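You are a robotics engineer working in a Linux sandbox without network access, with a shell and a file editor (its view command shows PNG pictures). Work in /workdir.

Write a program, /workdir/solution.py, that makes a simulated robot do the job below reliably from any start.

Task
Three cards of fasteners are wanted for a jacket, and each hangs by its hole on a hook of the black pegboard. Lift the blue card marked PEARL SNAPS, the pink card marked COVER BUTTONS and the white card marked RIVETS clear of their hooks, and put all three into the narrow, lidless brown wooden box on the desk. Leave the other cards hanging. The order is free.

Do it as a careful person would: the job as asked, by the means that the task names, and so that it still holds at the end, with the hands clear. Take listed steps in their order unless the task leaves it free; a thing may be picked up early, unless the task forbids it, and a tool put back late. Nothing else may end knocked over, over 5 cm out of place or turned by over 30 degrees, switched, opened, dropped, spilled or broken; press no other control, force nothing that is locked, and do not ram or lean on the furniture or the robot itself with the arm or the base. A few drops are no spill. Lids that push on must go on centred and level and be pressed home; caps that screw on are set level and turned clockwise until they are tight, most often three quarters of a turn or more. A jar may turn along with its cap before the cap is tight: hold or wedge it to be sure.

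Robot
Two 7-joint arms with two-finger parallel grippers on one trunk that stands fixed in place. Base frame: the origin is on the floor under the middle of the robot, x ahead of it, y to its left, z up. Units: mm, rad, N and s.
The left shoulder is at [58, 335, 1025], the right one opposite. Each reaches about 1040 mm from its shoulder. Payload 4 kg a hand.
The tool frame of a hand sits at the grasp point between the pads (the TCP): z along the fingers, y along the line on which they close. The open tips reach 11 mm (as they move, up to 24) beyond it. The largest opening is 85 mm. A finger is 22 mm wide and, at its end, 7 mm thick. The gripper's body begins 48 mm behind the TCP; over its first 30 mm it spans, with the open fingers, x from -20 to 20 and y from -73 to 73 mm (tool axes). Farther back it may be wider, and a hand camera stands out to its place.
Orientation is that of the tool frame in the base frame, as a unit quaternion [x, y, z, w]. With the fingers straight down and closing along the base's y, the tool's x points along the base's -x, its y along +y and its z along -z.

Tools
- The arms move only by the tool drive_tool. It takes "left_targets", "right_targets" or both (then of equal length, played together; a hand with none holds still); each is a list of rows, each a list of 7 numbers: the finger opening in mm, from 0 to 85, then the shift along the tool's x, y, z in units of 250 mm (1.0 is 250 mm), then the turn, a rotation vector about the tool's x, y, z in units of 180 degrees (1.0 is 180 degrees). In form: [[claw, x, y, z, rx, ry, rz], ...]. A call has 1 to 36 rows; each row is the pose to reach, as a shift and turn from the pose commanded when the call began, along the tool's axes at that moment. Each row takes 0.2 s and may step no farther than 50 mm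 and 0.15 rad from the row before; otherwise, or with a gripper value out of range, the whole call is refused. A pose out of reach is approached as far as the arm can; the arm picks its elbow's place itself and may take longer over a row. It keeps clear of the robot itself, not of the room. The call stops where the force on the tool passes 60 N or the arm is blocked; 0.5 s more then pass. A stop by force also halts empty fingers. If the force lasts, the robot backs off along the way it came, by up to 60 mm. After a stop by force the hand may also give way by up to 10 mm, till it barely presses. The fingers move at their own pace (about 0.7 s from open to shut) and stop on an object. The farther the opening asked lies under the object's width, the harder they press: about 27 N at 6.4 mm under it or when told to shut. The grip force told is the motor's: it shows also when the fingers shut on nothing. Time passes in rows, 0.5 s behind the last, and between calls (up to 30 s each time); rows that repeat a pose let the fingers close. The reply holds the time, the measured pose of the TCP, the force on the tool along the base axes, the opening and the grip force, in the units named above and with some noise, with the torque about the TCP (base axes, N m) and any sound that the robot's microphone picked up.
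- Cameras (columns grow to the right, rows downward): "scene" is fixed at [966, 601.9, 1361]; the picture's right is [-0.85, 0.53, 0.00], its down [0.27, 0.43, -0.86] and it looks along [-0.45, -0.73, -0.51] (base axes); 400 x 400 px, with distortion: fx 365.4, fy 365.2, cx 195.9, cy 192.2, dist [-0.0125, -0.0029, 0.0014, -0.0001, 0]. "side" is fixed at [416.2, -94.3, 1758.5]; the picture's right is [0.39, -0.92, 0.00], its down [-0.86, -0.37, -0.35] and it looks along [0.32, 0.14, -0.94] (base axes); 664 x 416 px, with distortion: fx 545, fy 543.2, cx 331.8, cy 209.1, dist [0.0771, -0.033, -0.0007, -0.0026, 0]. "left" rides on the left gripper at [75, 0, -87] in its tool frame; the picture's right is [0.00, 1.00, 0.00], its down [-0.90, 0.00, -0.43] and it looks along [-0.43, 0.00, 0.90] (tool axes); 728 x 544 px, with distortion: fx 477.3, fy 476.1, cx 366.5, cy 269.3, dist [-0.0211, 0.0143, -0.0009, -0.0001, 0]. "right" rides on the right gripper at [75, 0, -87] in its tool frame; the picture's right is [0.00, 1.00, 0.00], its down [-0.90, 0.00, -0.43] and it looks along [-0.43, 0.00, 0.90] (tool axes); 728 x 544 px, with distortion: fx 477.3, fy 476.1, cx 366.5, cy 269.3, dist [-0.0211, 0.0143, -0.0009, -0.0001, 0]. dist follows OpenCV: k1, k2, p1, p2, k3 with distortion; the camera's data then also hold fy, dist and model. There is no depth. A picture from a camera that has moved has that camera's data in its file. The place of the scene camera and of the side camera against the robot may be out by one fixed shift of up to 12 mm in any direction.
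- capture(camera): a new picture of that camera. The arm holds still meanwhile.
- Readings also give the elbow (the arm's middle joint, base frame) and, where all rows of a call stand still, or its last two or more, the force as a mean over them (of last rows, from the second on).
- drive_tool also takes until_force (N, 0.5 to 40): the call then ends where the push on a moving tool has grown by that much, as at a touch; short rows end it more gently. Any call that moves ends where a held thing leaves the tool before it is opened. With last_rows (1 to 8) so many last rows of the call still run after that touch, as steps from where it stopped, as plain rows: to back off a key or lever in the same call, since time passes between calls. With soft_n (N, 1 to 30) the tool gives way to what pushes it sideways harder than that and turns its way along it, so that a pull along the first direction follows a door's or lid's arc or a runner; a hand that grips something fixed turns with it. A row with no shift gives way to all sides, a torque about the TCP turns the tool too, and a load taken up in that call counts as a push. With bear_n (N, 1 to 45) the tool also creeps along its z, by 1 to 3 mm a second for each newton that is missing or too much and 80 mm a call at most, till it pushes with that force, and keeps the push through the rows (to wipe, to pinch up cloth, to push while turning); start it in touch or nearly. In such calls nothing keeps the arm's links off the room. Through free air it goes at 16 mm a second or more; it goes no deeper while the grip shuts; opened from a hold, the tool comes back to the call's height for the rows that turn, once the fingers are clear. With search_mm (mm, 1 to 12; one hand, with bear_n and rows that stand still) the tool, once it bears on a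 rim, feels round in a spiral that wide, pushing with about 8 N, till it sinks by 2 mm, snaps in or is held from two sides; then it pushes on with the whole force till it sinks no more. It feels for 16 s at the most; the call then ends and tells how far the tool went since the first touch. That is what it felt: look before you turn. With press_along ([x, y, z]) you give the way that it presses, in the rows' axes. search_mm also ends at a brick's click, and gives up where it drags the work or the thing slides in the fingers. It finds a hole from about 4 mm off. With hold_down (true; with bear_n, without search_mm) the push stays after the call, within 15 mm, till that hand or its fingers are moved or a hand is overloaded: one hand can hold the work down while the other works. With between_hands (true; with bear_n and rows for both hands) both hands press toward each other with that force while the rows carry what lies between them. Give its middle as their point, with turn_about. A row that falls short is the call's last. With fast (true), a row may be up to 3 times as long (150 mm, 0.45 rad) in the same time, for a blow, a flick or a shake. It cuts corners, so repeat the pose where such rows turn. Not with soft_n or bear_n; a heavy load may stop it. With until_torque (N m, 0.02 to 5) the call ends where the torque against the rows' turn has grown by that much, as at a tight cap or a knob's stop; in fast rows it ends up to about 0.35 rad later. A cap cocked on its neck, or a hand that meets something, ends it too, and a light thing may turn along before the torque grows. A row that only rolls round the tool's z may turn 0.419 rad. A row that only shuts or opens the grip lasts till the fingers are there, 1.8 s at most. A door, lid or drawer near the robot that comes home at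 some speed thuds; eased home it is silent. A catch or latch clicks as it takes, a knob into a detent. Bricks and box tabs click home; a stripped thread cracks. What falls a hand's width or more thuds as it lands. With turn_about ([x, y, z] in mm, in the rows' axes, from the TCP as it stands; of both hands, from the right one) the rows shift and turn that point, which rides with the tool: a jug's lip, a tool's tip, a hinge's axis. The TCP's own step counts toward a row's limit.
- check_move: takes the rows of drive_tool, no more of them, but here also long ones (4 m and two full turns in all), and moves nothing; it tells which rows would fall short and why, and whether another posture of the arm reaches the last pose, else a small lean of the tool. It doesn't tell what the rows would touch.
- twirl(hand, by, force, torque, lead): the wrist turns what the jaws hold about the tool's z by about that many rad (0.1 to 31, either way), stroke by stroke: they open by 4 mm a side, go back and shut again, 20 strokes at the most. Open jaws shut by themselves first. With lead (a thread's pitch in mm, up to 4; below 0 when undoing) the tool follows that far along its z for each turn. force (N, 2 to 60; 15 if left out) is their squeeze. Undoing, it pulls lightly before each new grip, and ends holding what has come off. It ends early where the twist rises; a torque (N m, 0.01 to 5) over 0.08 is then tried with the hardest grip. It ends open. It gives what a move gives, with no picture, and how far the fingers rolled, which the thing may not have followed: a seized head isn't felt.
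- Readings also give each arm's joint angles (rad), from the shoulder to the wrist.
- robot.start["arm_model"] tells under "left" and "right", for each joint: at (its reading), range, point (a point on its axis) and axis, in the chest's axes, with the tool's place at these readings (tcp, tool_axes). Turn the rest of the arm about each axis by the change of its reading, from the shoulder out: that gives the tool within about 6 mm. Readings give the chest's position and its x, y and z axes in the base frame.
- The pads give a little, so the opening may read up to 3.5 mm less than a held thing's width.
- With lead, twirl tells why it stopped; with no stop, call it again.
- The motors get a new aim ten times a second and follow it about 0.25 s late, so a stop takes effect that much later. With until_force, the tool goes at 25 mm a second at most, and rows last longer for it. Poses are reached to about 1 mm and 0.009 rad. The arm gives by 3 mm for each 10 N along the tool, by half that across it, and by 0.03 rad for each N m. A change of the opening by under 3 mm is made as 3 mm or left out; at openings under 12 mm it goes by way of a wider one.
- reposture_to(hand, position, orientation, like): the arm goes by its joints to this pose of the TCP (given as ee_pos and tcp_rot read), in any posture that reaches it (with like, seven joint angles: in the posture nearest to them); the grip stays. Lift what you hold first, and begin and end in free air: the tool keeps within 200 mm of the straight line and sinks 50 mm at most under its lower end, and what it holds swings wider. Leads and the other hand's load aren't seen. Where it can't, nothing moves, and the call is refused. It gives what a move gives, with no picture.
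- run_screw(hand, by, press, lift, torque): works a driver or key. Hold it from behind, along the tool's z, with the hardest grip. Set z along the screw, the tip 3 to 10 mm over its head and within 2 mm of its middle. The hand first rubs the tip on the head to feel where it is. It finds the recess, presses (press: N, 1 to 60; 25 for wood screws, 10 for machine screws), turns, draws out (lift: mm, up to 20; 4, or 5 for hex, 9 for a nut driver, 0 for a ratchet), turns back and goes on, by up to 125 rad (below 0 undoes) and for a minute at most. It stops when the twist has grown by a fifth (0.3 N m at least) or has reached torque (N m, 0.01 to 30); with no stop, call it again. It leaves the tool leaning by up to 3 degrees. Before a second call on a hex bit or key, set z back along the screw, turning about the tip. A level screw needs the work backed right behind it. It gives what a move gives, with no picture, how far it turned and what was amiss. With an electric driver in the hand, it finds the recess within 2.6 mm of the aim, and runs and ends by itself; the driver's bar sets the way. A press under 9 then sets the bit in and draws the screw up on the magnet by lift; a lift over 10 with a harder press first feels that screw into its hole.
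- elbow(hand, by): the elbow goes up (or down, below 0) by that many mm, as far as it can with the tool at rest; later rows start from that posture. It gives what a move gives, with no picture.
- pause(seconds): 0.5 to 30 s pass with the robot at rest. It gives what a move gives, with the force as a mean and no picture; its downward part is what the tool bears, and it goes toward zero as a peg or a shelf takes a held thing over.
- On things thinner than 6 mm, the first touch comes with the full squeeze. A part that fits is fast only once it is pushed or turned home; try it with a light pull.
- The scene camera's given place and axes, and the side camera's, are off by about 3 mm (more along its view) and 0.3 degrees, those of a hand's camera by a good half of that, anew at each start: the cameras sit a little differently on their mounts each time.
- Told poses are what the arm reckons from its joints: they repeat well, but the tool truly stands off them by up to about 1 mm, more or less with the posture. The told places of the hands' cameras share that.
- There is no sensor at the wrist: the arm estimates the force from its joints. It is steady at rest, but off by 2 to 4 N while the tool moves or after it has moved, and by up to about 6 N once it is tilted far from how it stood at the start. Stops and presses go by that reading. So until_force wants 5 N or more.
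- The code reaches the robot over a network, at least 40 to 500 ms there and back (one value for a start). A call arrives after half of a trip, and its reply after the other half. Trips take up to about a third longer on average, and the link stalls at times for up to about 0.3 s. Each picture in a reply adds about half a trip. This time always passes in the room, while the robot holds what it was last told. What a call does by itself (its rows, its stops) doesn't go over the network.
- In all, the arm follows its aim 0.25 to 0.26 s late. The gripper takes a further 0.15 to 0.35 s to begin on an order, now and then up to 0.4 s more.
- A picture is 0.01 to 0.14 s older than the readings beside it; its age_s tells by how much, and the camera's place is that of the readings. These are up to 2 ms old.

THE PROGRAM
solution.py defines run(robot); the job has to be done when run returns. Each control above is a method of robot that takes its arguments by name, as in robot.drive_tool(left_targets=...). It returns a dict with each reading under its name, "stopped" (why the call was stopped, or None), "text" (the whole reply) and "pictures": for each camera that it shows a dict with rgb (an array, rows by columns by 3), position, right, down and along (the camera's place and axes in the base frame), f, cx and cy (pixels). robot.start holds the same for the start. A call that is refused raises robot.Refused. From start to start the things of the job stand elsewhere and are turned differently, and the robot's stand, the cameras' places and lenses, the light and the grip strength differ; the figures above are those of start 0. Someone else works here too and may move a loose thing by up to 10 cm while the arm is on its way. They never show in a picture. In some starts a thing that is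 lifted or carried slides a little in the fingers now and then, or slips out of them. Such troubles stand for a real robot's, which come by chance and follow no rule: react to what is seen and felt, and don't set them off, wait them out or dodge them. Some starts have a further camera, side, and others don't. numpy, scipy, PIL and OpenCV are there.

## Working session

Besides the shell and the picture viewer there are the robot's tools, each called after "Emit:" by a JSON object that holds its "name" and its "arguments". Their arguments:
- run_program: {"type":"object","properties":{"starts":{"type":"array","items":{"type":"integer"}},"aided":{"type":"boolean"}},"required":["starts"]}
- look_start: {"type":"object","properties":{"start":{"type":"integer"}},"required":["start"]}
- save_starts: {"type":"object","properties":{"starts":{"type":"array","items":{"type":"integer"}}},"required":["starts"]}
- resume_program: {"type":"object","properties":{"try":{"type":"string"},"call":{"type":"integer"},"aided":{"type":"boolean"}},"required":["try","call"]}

Start 0 reads:
t: 0.0
left_ee_pos: [458.5, 291.6, 1071.0]
left_tcp_rot: [0.0, 1.0, 0.0, 0.001]
left_ft_force: [0.0, 0.0, 0.0]
left_ft_torque: [0.0, 0.0, 0.0]
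left_finger_gap: 85.2
left_finger_force: 0.1
left_joint angles: [-0.419, 0.284, -0.688, 1.511, 0.183, 1.408, 2.864]
left_elbow: [162.1, 383.1, 1430.0]
right_ee_pos: [438.1, -140.8, 1049.4]
right_tcp_rot: [0.0, 1.0, 0.001, 0.001]
right_ft_force: [0.0, 0.0, 0.0]
right_ft_torque: [0.0, 0.0, 0.0]
right_finger_gap: 85.2
right_finger_force: 0.0
right_joint angles: [-0.016, 0.353, -0.675, 1.499, 0.222, 1.367, 2.466]
right_elbow: [200.9, -338.9, 1421.0]
chest position: [-0.0, 0.0, 1024.9]
chest axes: [[1.0, 0.0, 0.0], [0.0, 1.0, 0.0], [0.0, 0.0, 1.0]]
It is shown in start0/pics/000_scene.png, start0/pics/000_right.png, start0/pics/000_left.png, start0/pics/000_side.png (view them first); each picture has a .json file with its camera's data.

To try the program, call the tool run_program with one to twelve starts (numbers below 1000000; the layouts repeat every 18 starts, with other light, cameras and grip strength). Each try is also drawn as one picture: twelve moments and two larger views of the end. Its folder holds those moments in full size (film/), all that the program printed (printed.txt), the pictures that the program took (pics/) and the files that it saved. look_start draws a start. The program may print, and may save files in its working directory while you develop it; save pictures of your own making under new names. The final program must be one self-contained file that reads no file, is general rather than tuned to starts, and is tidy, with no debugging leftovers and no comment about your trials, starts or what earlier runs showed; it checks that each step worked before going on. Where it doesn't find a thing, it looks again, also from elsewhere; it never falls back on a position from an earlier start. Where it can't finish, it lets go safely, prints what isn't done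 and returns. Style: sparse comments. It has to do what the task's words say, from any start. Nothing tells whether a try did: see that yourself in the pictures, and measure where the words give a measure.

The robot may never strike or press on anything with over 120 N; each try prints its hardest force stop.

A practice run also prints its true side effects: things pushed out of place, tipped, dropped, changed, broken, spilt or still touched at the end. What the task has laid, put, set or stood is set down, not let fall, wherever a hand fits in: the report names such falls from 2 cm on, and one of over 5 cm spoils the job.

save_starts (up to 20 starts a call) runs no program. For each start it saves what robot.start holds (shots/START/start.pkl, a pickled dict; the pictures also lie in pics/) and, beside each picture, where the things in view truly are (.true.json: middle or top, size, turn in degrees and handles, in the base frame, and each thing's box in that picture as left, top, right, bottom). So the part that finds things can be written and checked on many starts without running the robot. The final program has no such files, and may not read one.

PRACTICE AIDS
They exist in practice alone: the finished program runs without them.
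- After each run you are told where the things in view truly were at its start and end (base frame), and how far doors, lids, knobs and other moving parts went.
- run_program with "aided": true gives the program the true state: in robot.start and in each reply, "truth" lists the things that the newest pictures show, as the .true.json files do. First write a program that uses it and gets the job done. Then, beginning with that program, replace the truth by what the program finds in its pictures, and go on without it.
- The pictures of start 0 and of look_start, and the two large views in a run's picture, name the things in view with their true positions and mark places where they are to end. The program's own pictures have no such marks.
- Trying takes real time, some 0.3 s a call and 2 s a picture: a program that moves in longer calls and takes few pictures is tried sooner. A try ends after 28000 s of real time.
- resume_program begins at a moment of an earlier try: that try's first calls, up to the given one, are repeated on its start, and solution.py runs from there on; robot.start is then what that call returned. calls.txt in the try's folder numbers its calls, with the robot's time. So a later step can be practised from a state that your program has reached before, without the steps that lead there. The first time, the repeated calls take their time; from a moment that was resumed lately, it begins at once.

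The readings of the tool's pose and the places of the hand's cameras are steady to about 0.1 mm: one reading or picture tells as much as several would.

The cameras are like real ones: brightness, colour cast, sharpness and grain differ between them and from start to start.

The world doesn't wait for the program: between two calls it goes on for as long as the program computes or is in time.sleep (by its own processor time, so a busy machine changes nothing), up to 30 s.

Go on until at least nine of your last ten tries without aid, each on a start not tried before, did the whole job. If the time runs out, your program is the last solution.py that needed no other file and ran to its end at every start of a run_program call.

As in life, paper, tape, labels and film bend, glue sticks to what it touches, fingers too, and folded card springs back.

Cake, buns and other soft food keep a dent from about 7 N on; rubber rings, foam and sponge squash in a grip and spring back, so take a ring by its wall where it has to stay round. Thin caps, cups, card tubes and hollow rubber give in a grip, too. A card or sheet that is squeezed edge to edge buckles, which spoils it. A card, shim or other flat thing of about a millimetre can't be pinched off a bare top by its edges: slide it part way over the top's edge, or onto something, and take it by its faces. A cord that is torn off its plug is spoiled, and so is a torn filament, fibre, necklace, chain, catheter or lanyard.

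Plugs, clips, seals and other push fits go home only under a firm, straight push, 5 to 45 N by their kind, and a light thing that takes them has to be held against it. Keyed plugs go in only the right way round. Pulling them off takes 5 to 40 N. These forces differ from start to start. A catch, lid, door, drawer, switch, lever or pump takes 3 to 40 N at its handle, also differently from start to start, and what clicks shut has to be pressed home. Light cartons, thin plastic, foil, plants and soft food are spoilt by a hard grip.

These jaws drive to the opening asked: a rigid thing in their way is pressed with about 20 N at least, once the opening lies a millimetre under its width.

```bash
cd /workdir; ls -laR . | head -50; cat start0/pics/*.json; nproc; free -g; python3 -c "import cv2, scipy, numpy; print(cv2.__version__, scipy.__version__, numpy.__version__)"; pip list 2>/dev/null
```

```text
.:
total 16
drwxr-xr-x  4 agent agent 4096 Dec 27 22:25 .
drwxr-xr-x 22 root  root  4096 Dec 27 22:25 ..
drwxr-xr-x  2 agent agent 4096 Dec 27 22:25 pics
drwxr-xr-x  3 agent agent 4096 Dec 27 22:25 start0

./pics:
total 8
drwxr-xr-x 2 agent agent 4096 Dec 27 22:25 .
drwxr-xr-x 4 agent agent 4096 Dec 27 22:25 ..

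./start0:
total 12
drwxr-xr-x 3 agent agent 4096 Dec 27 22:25 .
drwxr-xr-x 4 agent agent 4096 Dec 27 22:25 ..
drwxr-xr-x 2 agent agent 4096 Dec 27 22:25 pics

./start0/pics:
total 1784
drwxr-xr-x 2 agent agent   4096 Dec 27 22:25 .
drwxr-xr-x 3 agent agent   4096 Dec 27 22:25 ..
-rw-r--r-- 1 agent agent    268 Jan  1  1970 000_left.json
-rw-r--r-- 1 agent agent 547075 Jan  1  1970 000_left.png
-rw-r--r-- 1 agent agent    274 Jan  1  1970 000_right.json
-rw-r--r-- 1 agent agent 501355 Jan  1  1970 000_right.png
-rw-r--r-- 1 agent agent    275 Jan  1  1970 000_scene.json
-rw-r--r-- 1 agent agent 262596 Jan  1  1970 000_scene.png
-rw-r--r-- 1 agent agent    272 Jan  1  1970 000_side.json
-rw-r--r-- 1 agent agent 482785 Jan  1  1970 000_side.png
{"position": [383.4, 293.0, 1158.1], "right": [-0.002, 1.0, 0.0], "down": [0.9025, 0.0018, 0.4309], "along": [0.4309, 0.001, -0.9025], "f": 477.3, "cx": 366.5, "cy": 269.3, "fy": 476.1, "dist": [-0.0211, 0.0143, -0.0009, -0.0001, 0], "model": "radial", "age_s": 0.108}{"position": [363.8, -140.8, 1137.5], "right": [-0.0026, 1.0, 0.0004], "down": [0.9023, 0.0022, 0.4312], "along": [0.4311, 0.0014, -0.9023], "f": 477.3, "cx": 366.5, "cy": 269.3, "fy": 476.1, "dist": [-0.0211, 0.0143, -0.0009, -0.0001, 0], "model": "radial", "age_s": 0.076}{"position": [966.0, 601.9, 1361.0], "right": [-0.8502, 0.5264, 0.0], "down": [0.2667, 0.4307, -0.8622], "along": [-0.4539, -0.733, -0.5066], "f": 365.4, "cx": 195.9, "cy": 192.2, "fy": 365.2, "dist": [-0.0125, -0.0029, 0.0014, -0.0001, 0], "model": "radial", "age_s": 0.094}{"position": [416.2, -94.3, 1758.5], "right": [0.391, -0.9204, 0.0], "down": [-0.8635, -0.3669, -0.346], "along": [0.3185, 0.1353, -0.9382], "f": 545.0, "cx": 331.8, "cy": 209.1, "fy": 543.2, "dist": [0.0771, -0.033, -0.0007, -0.0026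, 0], "model": "radial", "age_s": 0.09}2
               total        used        free      shared  buff/cache   available
Mem:               3           0           3           0           0           3
Swap:              0           0           0
4.12.0 1.16.1 2.3.5
```

View /workdir/start0/pics/000_scene.png

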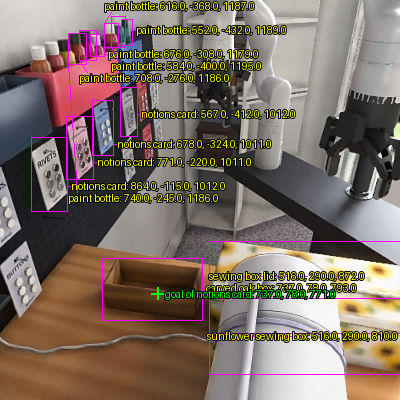

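View /workdir/start0/pics/000_right.png

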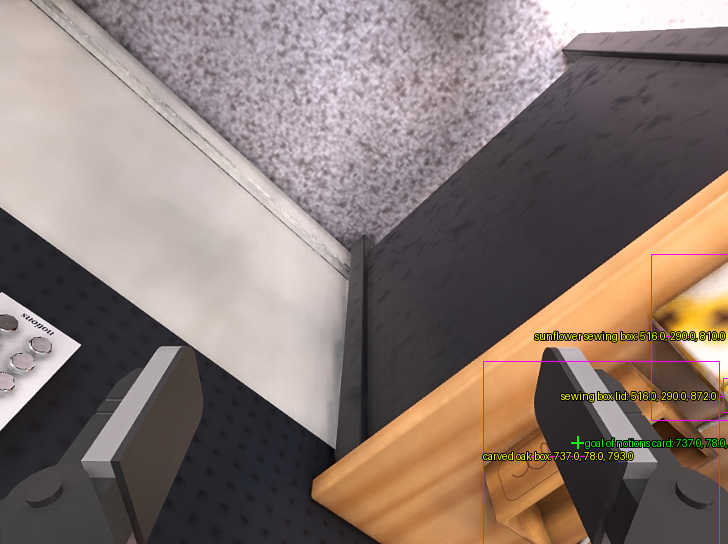

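View /workdir/start0/pics/000_left.png

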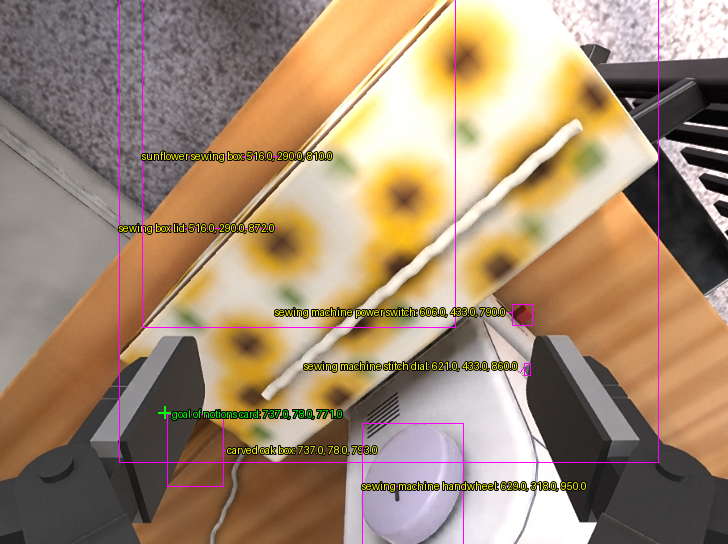

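View /workdir/start0/pics/000_side.png

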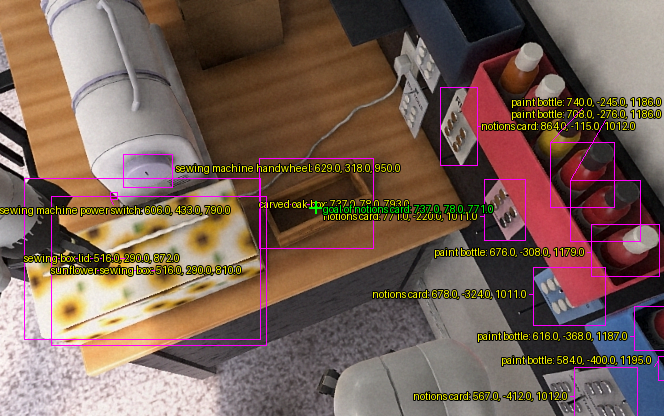

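Emit:
{"name": "save_starts", "arguments": {"starts": [0,1,2,3,4,5,6,7,8,9,10,11,12,13,14,15,16,17]}}

```text
shots/0: start.pkl, pics/000_scene.true.json, pics/000_right.true.json, pics/000_left.true.json, pics/000_side.true.json
shots/1: start.pkl, pics/000_scene.true.json, pics/000_right.true.json, pics/000_left.true.json, pics/000_side.true.json
shots/2: start.pkl, pics/000_scene.true.json, pics/000_right.true.json, pics/000_left.true.json, pics/000_side.true.json
shots/3: start.pkl, pics/000_scene.true.json, pics/000_right.true.json, pics/000_left.true.json, pics/000_side.true.json
shots/4: start.pkl, pics/000_scene.true.json, pics/000_right.true.json, pics/000_left.true.json, pics/000_side.true.json
shots/5: start.pkl, pics/000_scene.true.json, pics/000_right.true.json, pics/000_left.true.json, pics/000_side.true.json
shots/6: start.pkl, pics/000_scene.true.json, pics/000_right.true.json, pics/000_left.true.json, pics/000_side.true.json
shots/7: start.pkl, pics/000_scene.true.json, pics/000_right.true.json, pics/000_left.true.json, pics/000_side.true.json
shots/8: start.pkl, pics/000_scene.true.json, pics/000_right.true.json, pics/000_left.true.json, pics/000_side.true.json
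shots/9: start.pkl, pics/000_scene.true.json, pics/000_right.true.json, pics/000_left.true.json, pics/000_side.true.json
shots/10: start.pkl, pics/000_scene.true.json, pics/000_right.true.json, pics/000_left.true.json, pics/000_side.true.json
shots/11: start.pkl, pics/000_scene.true.json, pics/000_right.true.json, pics/000_left.true.json, pics/000_side.true.json
shots/12: start.pkl, pics/000_scene.true.json, pics/000_right.true.json, pics/000_left.true.json, pics/000_side.true.json
shots/13: start.pkl, pics/000_scene.true.json, pics/000_right.true.json, pics/000_left.true.json, pics/000_side.true.json
shots/14: start.pkl, pics/000_scene.true.json, pics/000_right.true.json, pics/000_left.true.json, pics/000_side.true.json
shots/15: start.pkl, pics/000_scene.true.json, pics/000_right.true.json, pics/000_left.true.json, pics/000_side.true.json
shots/16: start.pkl, pics/000_scene.true.json, pics/000_right.true.json, pics/000_left.true.json, pics/000_side.true.json
shots/17: start.pkl, pics/000_scene.true.json, pics/000_right.true.json, pics/000_left.true.json, pics/000_side.true.json
```

Emit:
{"name": "look_start", "arguments": {"start": 1}}

```text
t: 0.0
left_ee_pos: [438.6, 137.8, 1134.8]
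left_tcp_rot: [0.0, 1.0, 0.0, 0.0]
left_ft_force: [0.0, 0.0, 0.0]
left_ft_torque: [0.0, 0.0, 0.0]
left_finger_gap: 85.3
left_finger_force: 0.1
left_joint angles: [0.15, 0.3, -0.466, 1.25, 0.134, 1.621, 2.552]
left_elbow: [181.0, 317.8, 1428.0]
right_ee_pos: [291.5, -586.1, 1127.8]
right_tcp_rot: [0.0, 1.0, 0.0, 0.0]
right_ft_force: [0.0, 0.0, 0.0]
right_ft_torque: [0.0, 0.0, 0.0]
right_finger_gap: 85.3
right_finger_force: 0.0
right_joint angles: [-0.709, 0.07, 0.145, 1.524, -0.01, 1.548, -2.288]
right_elbow: [79.9, -353.8, 1444.1]
chest position: [-0.1, 0.1, 1024.7]
chest axes: [[1.0, 0.0, 0.0], [0.0, 1.0, 0.0], [0.0, 0.0, 1.0]]
pictures: runs/002_start1/pics/000_scene.png, runs/002_start1/pics/000_right.png, runs/002_start1/pics/000_left.png, runs/002_start1/pics/000_side.png
```

```bash
cd /workdir; ls shots/0 shots/0/pics runs; python3 - <<'E'
import pickle, json
s=pickle.load(open('shots/0/start.pkl','rb'))
for k,v in s.items():
    if k=='pictures':
        for c,p in v.items(): print(c,{a:(b.shape if a=='rgb' else b) for a,b in p.items()})
    else: print(k,':',v)
print(open('shots/0/pics/000_scene.true.json').read())
print(open('shots/0/pics/000_side.true.json').read())
E
```

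```text
runs:
002_start1

shots/0:
pics
start.pkl

shots/0/pics:
000_left.json
000_left.png
000_left.true.json
000_right.json
000_right.png
000_right.true.json
000_scene.json
000_scene.png
000_scene.true.json
000_side.json
000_side.png
000_side.true.json
stopped : None
text : t: 0.0
left_ee_pos: [458.5, 291.6, 1071.0]
left_tcp_rot: [0.0, 1.0, 0.0, 0.001]
left_ft_force: [0.0, 0.0, 0.0]
left_ft_torque: [0.0, 0.0, 0.0]
left_finger_gap: 85.2
left_finger_force: 0.1
left_joint angles: [-0.419, 0.284, -0.688, 1.511, 0.183, 1.408, 2.864]
left_elbow: [162.1, 383.1, 1430.0]
right_ee_pos: [438.1, -140.8, 1049.4]
right_tcp_rot: [0.0, 1.0, 0.001, 0.001]
right_ft_force: [0.0, 0.0, 0.0]
right_ft_torque: [0.0, 0.0, 0.0]
right_finger_gap: 85.2
right_finger_force: 0.0
right_joint angles: [-0.016, 0.353, -0.675, 1.499, 0.222, 1.367, 2.466]
right_elbow: [200.9, -338.9, 1421.0]
chest position: [-0.0, 0.0, 1024.9]
chest axes: [[1.0, 0.0, 0.0], [0.0, 1.0, 0.0], [0.0, 0.0, 1.0]]
t : 0.0
left_ee_pos : [458.5, 291.6, 1071.0]
left_tcp_rot : [0.0, 1.0, 0.0, 0.001]
left_ft_force : [0.0, 0.0, 0.0]
left_ft_torque : [0.0, 0.0, 0.0]
left_finger_gap : 85.2
left_finger_force : 0.1
left_joint angles : [-0.419, 0.284, -0.688, 1.511, 0.183, 1.408, 2.864]
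left_elbow : [162.1, 383.1, 1430.0]
right_ee_pos : [438.1, -140.8, 1049.4]
right_tcp_rot : [0.0, 1.0, 0.001, 0.001]
right_ft_force : [0.0, 0.0, 0.0]
right_ft_torque : [0.0, 0.0, 0.0]
right_finger_gap : 85.2
right_finger_force : 0.0
right_joint angles : [-0.016, 0.353, -0.675, 1.499, 0.222, 1.367, 2.466]
right_elbow : [200.9, -338.9, 1421.0]
chest position : [-0.0, 0.0, 1024.9]
chest axes : [[1.0, 0.0, 0.0], [0.0, 1.0, 0.0], [0.0, 0.0, 1.0]]
scene {'position': array([ 966. ,  601.9, 1361. ]), 'right': array([-0.8502,  0.5264,  0.    ]), 'down': array([ 0.2667,  0.4307, -0.8622]), 'along': array([-0.4539, -0.733 , -0.5066]), 'f': 365.4, 'cx': 195.9, 'cy': 192.2, 'fy': 365.2, 'dist': array([-0.0125, -0.0029,  0.0014, -0.0001,  0.    ]), 'model': 'radial', 'age_s': 0.094, 'rgb': (400, 400, 3)}
right {'position': array([ 363.8, -140.8, 1137.5]), 'right': array([-2.6e-03,  1.0e+00,  4.0e-04]), 'down': array([0.9023, 0.0022, 0.4312]), 'along': array([ 0.4311,  0.0014, -0.9023]), 'f': 477.3, 'cx': 366.5, 'cy': 269.3, 'fy': 476.1, 'dist': array([-0.0211,  0.0143, -0.0009, -0.0001,  0.    ]), 'model': 'radial', 'age_s': 0.076, 'rgb': (544, 728, 3)}
left {'position': array([ 383.4,  293. , 1158.1]), 'right': array([-0.002,  1.   ,  0.   ]), 'down': array([0.9025, 0.0018, 0.4309]), 'along': array([ 0.4309,  0.001 , -0.9025]), 'f': 477.3, 'cx': 366.5, 'cy': 269.3, 'fy': 476.1, 'dist': array([-0.0211,  0.0143, -0.0009, -0.0001,  0.    ]), 'model': 'radial', 'age_s': 0.108, 'rgb': (544, 728, 3)}
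side {'position': array([ 416.2,  -94.3, 1758.5]), 'right': array([ 0.391 , -0.9204,  0.    ]), 'down': array([-0.8635, -0.3669, -0.346 ]), 'along': array([ 0.3185,  0.1353, -0.9382]), 'f': 545.0, 'cx': 331.8, 'cy': 209.1, 'fy': 543.2, 'dist': array([ 0.0771, -0.033 , -0.0007, -0.0026,  0.    ]), 'model': 'radial', 'age_s': 0.09, 'rgb': (416, 664, 3)}
arm_model : {'left': {'at': [-0.4194, 0.28466, -0.68783, 1.51215, 0.18256, 1.40918, 2.86409], 'range': [[-3.05433, 3.05433], [-2.19911, 2.19911], [-3.05433, 3.05433], [0.03491, 2.53073], [-3.05433, 3.05433], [-2.04204, 2.04204], [-3.05433, 3.05433]], 'point': [[60.0, 330.0, -128.4], [57.8, 334.9, 0.0], [109.2, 364.8, 201.9], [161.6, 382.8, 405.0], [357.9, 320.3, 372.7], [458.4, 291.4, 355.7], [458.5, 291.4, 188.3]], 'axis': [[0.0, 0.0, -1.0], [-0.4072, 0.9133, 0.0], [0.2564, 0.1143, 0.9598], [0.2419, 0.9538, -0.1783], [0.9492, -0.2707, -0.1603], [0.2744, 0.9616, 0.001], [0.001, 0.0007, -1.0]], 'slides': [False, False, False, False, False, False, False], 'tcp': [458.6, 291.5, 46.2], 'tool_axes': [[-1.0, 0.0004, -0.001], [0.0004, 1.0, 0.0007], [0.001, 0.0007, -1.0]]}, 'right': {'at': [-0.01536, 0.35273, -0.67632, 1.49941, 0.22235, 1.36607, 2.46632], 'range': [[-3.05433, 3.05433], [-2.19911, 2.19911], [-3.05433, 3.05433], [0.03491, 2.53073], [-3.05433, 3.05433], [-2.04204, 2.04204], [-3.05433, 3.05433]], 'point': [[60.0, -330.0, -128.4], [59.9, -335.4, 0.0], [132.5, -342.9, 197.4], [201.5, -338.9, 396.2], [357.1, -206.2, 355.6], [437.9, -141.2, 334.2], [438.0, -140.8, 166.7]], 'axis': [[0.0, 0.0, 1.0], [0.0153, 0.9999, 0.0], [-0.3454, 0.0053, -0.9384], [-0.5753, 0.7888, 0.2162], [-0.7642, -0.6127, 0.2018], [-0.6255, 0.7802, 0.0003], [-0.0011, -0.0012, 1.0]], 'slides': [False, False, False, False, False, False, False], 'tcp': [438.1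, -140.7, 24.7], 'tool_axes': [[-1.0, -0.0004, -0.0011], [-0.0004, 1.0, 0.0012], [0.0011, 0.0012, -1.0]]}}
{"time_s": 0.0, "things": [{"name": "notions card", "centre": [678.0, -324.0, 1011.0], "size": [75.0, 3.0, 130.0], "yaw": -135.0, "tilt": 2, "foot_top_z": [946.0, 1076.0], "box": [92, 100, 113, 155]}, {"name": "carved oak box", "centre": [737.0, 78.0, 793.0], "size": [190.0, 85.0, 67.0], "yaw": -41.0, "tilt": 0, "foot_top_z": [760.0, 827.0], "box": [102, 258, 202, 320]}, {"name": "notions card", "centre": [771.0, -220.0, 1011.0], "size": [75.0, 3.0, 130.0], "yaw": -135.0, "tilt": 2, "foot_top_z": [946.0, 1076.0], "box": [66, 116, 93, 179]}, {"name": "notions card", "centre": [864.0, -115.0, 1012.0], "size": [75.0, 3.0, 130.0], "yaw": -135.0, "tilt": 2, "foot_top_z": [947.0, 1077.0], "box": [31, 137, 67, 211]}, {"name": "sewing box lid", "centre": [516.0, 290.0, 872.0], "handles": [[477.0, 435.0, 871.0]], "moves": "turns", "axis": [0.71, -0.71, 0.0], "pivot": [462.0, 236.0, 860.0], "now": -0.0, "shut_open": [0.0, 100.0], "box": [209, 241, 405, 333]}, {"name": "sewing machine handwheel", "centre": [629.0, 318.0, 950.0], "handles": [[629.0, 318.0, 950.0]], "moves": "turns", "axis": [-0.71, -0.71, 0.0], "pivot": [639.0, 327.0, 950.0], "now": 0.0, "shut_open": [0.0, 360.0]}, {"name": "sunflower sewing box", "centre": [516.0, 290.0, 810.0], "size": [350.0, 150.0, 100.0], "yaw": 135.0, "tilt": 0, "foot_top_z": [760.0, 860.0], "box": [209, 298, 405, 374]}, {"name": "sewing machine stitch dial", "centre": [621.0, 433.0, 860.0], "handles": [[619.0, 434.0, 860.0]], "moves": "turns", "axis": [0.71, -0.71, 0.0], "pivot": [627.0, 426.0, 860.0], "now": 0.0, "shut_open": [0.0, 120.0]}, {"name": "notions card", "centre": [567.0, -412.0, 1012.0], "size": [75.0, 3.0, 130.0], "yaw": -135.0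, "tilt": 2, "foot_top_z": [947.0, 1077.0], "box": [120, 87, 137, 136]}, {"name": "paint bottle", "centre": [676.0, -308.0, 1179.0], "size": [35.0, 33.0, 130.0], "yaw": -118.0, "tilt": 0, "foot_top_z": [1114.0, 1244.0], "box": [90, 34, 104, 56]}, {"name": "paint bottle", "centre": [616.0, -368.0, 1187.0], "size": [35.0, 33.0, 147.0], "yaw": -125.0, "tilt": 0, "foot_top_z": [1114.0, 1261.0], "box": [104, 23, 118, 47]}, {"name": "paint bottle", "centre": [584.0, -400.0, 1195.0], "size": [35.0, 33.0, 162.0], "yaw": -131.0, "tilt": 0, "foot_top_z": [1114.0, 1276.0], "box": [111, 16, 125, 47]}, {"name": "paint bottle", "centre": [708.0, -276.0, 1186.0], "size": [35.0, 33.0, 144.0], "yaw": -131.0, "tilt": 0, "foot_top_z": [1114.0, 1258.0], "box": [79, 30, 96, 60]}, {"name": "paint bottle", "centre": [552.0, -432.0, 1189.0], "size": [35.0, 33.0, 150.0], "yaw": -124.0, "tilt": 0, "foot_top_z": [1114.0, 1264.0], "box": [121, 19, 132, 45]}, {"name": "paint bottle", "centre": [740.0, -245.0, 1186.0], "size": [35.0, 33.0, 144.0], "yaw": -143.0, "tilt": 0, "foot_top_z": [1114.0, 1258.0], "box": [68, 33, 86, 64]}, {"name": "sewing machine power switch", "centre": [606.0, 433.0, 790.0], "handles": [[605.0, 434.0, 790.0]], "moves": "slides", "axis": [-0.71, -0.71, 0.0], "now": 0.0, "shut_open": [0.0, 20.0]}]}
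{"time_s": 0.0, "things": [{"name": "notions card", "centre": [678.0, -324.0, 1011.0], "size": [75.0, 3.0, 130.0], "yaw": -135.0, "tilt": 2, "foot_top_z": [946.0, 1076.0], "box": [533, 267, 605, 325]}, {"name": "carved oak box", "centre": [737.0, 78.0, 793.0], "size": [190.0, 85.0, 67.0], "yaw": -41.0, "tilt": 0, "foot_top_z": [760.0, 827.0], "box": [259, 158, 373, 248]}, {"name": "notions card", "centre": [771.0, -220.0, 1011.0], "size": [75.0, 3.0, 130.0], "yaw": -135.0, "tilt": 2, "foot_top_z": [946.0, 1076.0], "box": [484, 179, 525, 240]}, {"name": "notions card", "centre": [864.0, -115.0, 1012.0], "size": [75.0, 3.0, 130.0], "yaw": -135.0, "tilt": 2, "foot_top_z": [947.0, 1077.0], "box": [440, 87, 477, 165]}, {"name": "sewing box lid", "centre": [516.0, 290.0, 872.0], "handles": [[477.0, 435.0, 871.0]], "moves": "turns", "axis": [0.71, -0.71, 0.0], "pivot": [462.0, 236.0, 860.0], "now": -0.0, "shut_open": [0.0, 100.0], "box": [24, 178, 260, 339]}, {"name": "sewing machine handwheel", "centre": [629.0, 318.0, 950.0], "handles": [[629.0, 318.0, 950.0]], "moves": "turns", "axis": [-0.71, -0.71, 0.0], "pivot": [639.0, 327.0, 950.0], "now": 0.0, "shut_open": [0.0, 360.0], "box": [123, 154, 172, 187]}, {"name": "sunflower sewing box", "centre": [516.0, 290.0, 810.0], "size": [350.0, 150.0, 100.0], "yaw": 135.0, "tilt": 0, "foot_top_z": [760.0, 860.0], "box": [51, 196, 266, 345]}, {"name": "sewing machine stitch dial", "centre": [621.0, 433.0, 860.0], "handles": [[619.0, 434.0, 860.0]], "moves": "turns", "axis": [0.71, -0.71, 0.0], "pivot": [627.0, 426.0, 860.0], "now": 0.0, "shut_open": [0.0, 120.0]}, {"name": "notions card", "centre": [567.0, -412.0, 1012.0], "size": [75.0, 3.0, 130.0], "yaw": -135.0, "tilt": 2, "foot_top_z": [947.0, 1077.0], "box": [574, 367, 637, 421]},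 {"name": "paint bottle", "centre": [676.0, -308.0, 1179.0], "size": [35.0, 33.0, 130.0], "yaw": -118.0, "tilt": 0, "foot_top_z": [1114.0, 1244.0], "box": [591, 224, 659, 276]}, {"name": "paint bottle", "centre": [616.0, -368.0, 1187.0], "size": [35.0, 33.0, 147.0], "yaw": -125.0, "tilt": 0, "foot_top_z": [1114.0, 1261.0], "box": [634, 306, 672, 350]}, {"name": "paint bottle", "centre": [584.0, -400.0, 1195.0], "size": [35.0, 33.0, 162.0], "yaw": -131.0, "tilt": 0, "foot_top_z": [1114.0, 1276.0], "box": [658, 356, 672, 380]}, {"name": "paint bottle", "centre": [708.0, -276.0, 1186.0], "size": [35.0, 33.0, 144.0], "yaw": -131.0, "tilt": 0, "foot_top_z": [1114.0, 1258.0], "box": [570, 180, 640, 241]}, {"name": "paint bottle", "centre": [552.0, -432.0, 1189.0], "size": [35.0, 33.0, 150.0], "yaw": -124.0, "tilt": 0, "foot_top_z": [1114.0, 1264.0]}, {"name": "paint bottle", "centre": [740.0, -245.0, 1186.0], "size": [35.0, 33.0, 144.0], "yaw": -143.0, "tilt": 0, "foot_top_z": [1114.0, 1258.0], "box": [550, 142, 614, 207]}, {"name": "sewing machine power switch", "centre": [606.0, 433.0, 790.0], "handles": [[605.0, 434.0, 790.0]], "moves": "slides", "axis": [-0.71, -0.71, 0.0], "now": 0.0, "shut_open": [0.0, 20.0], "box": [110, 192, 117, 199]}]}
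```

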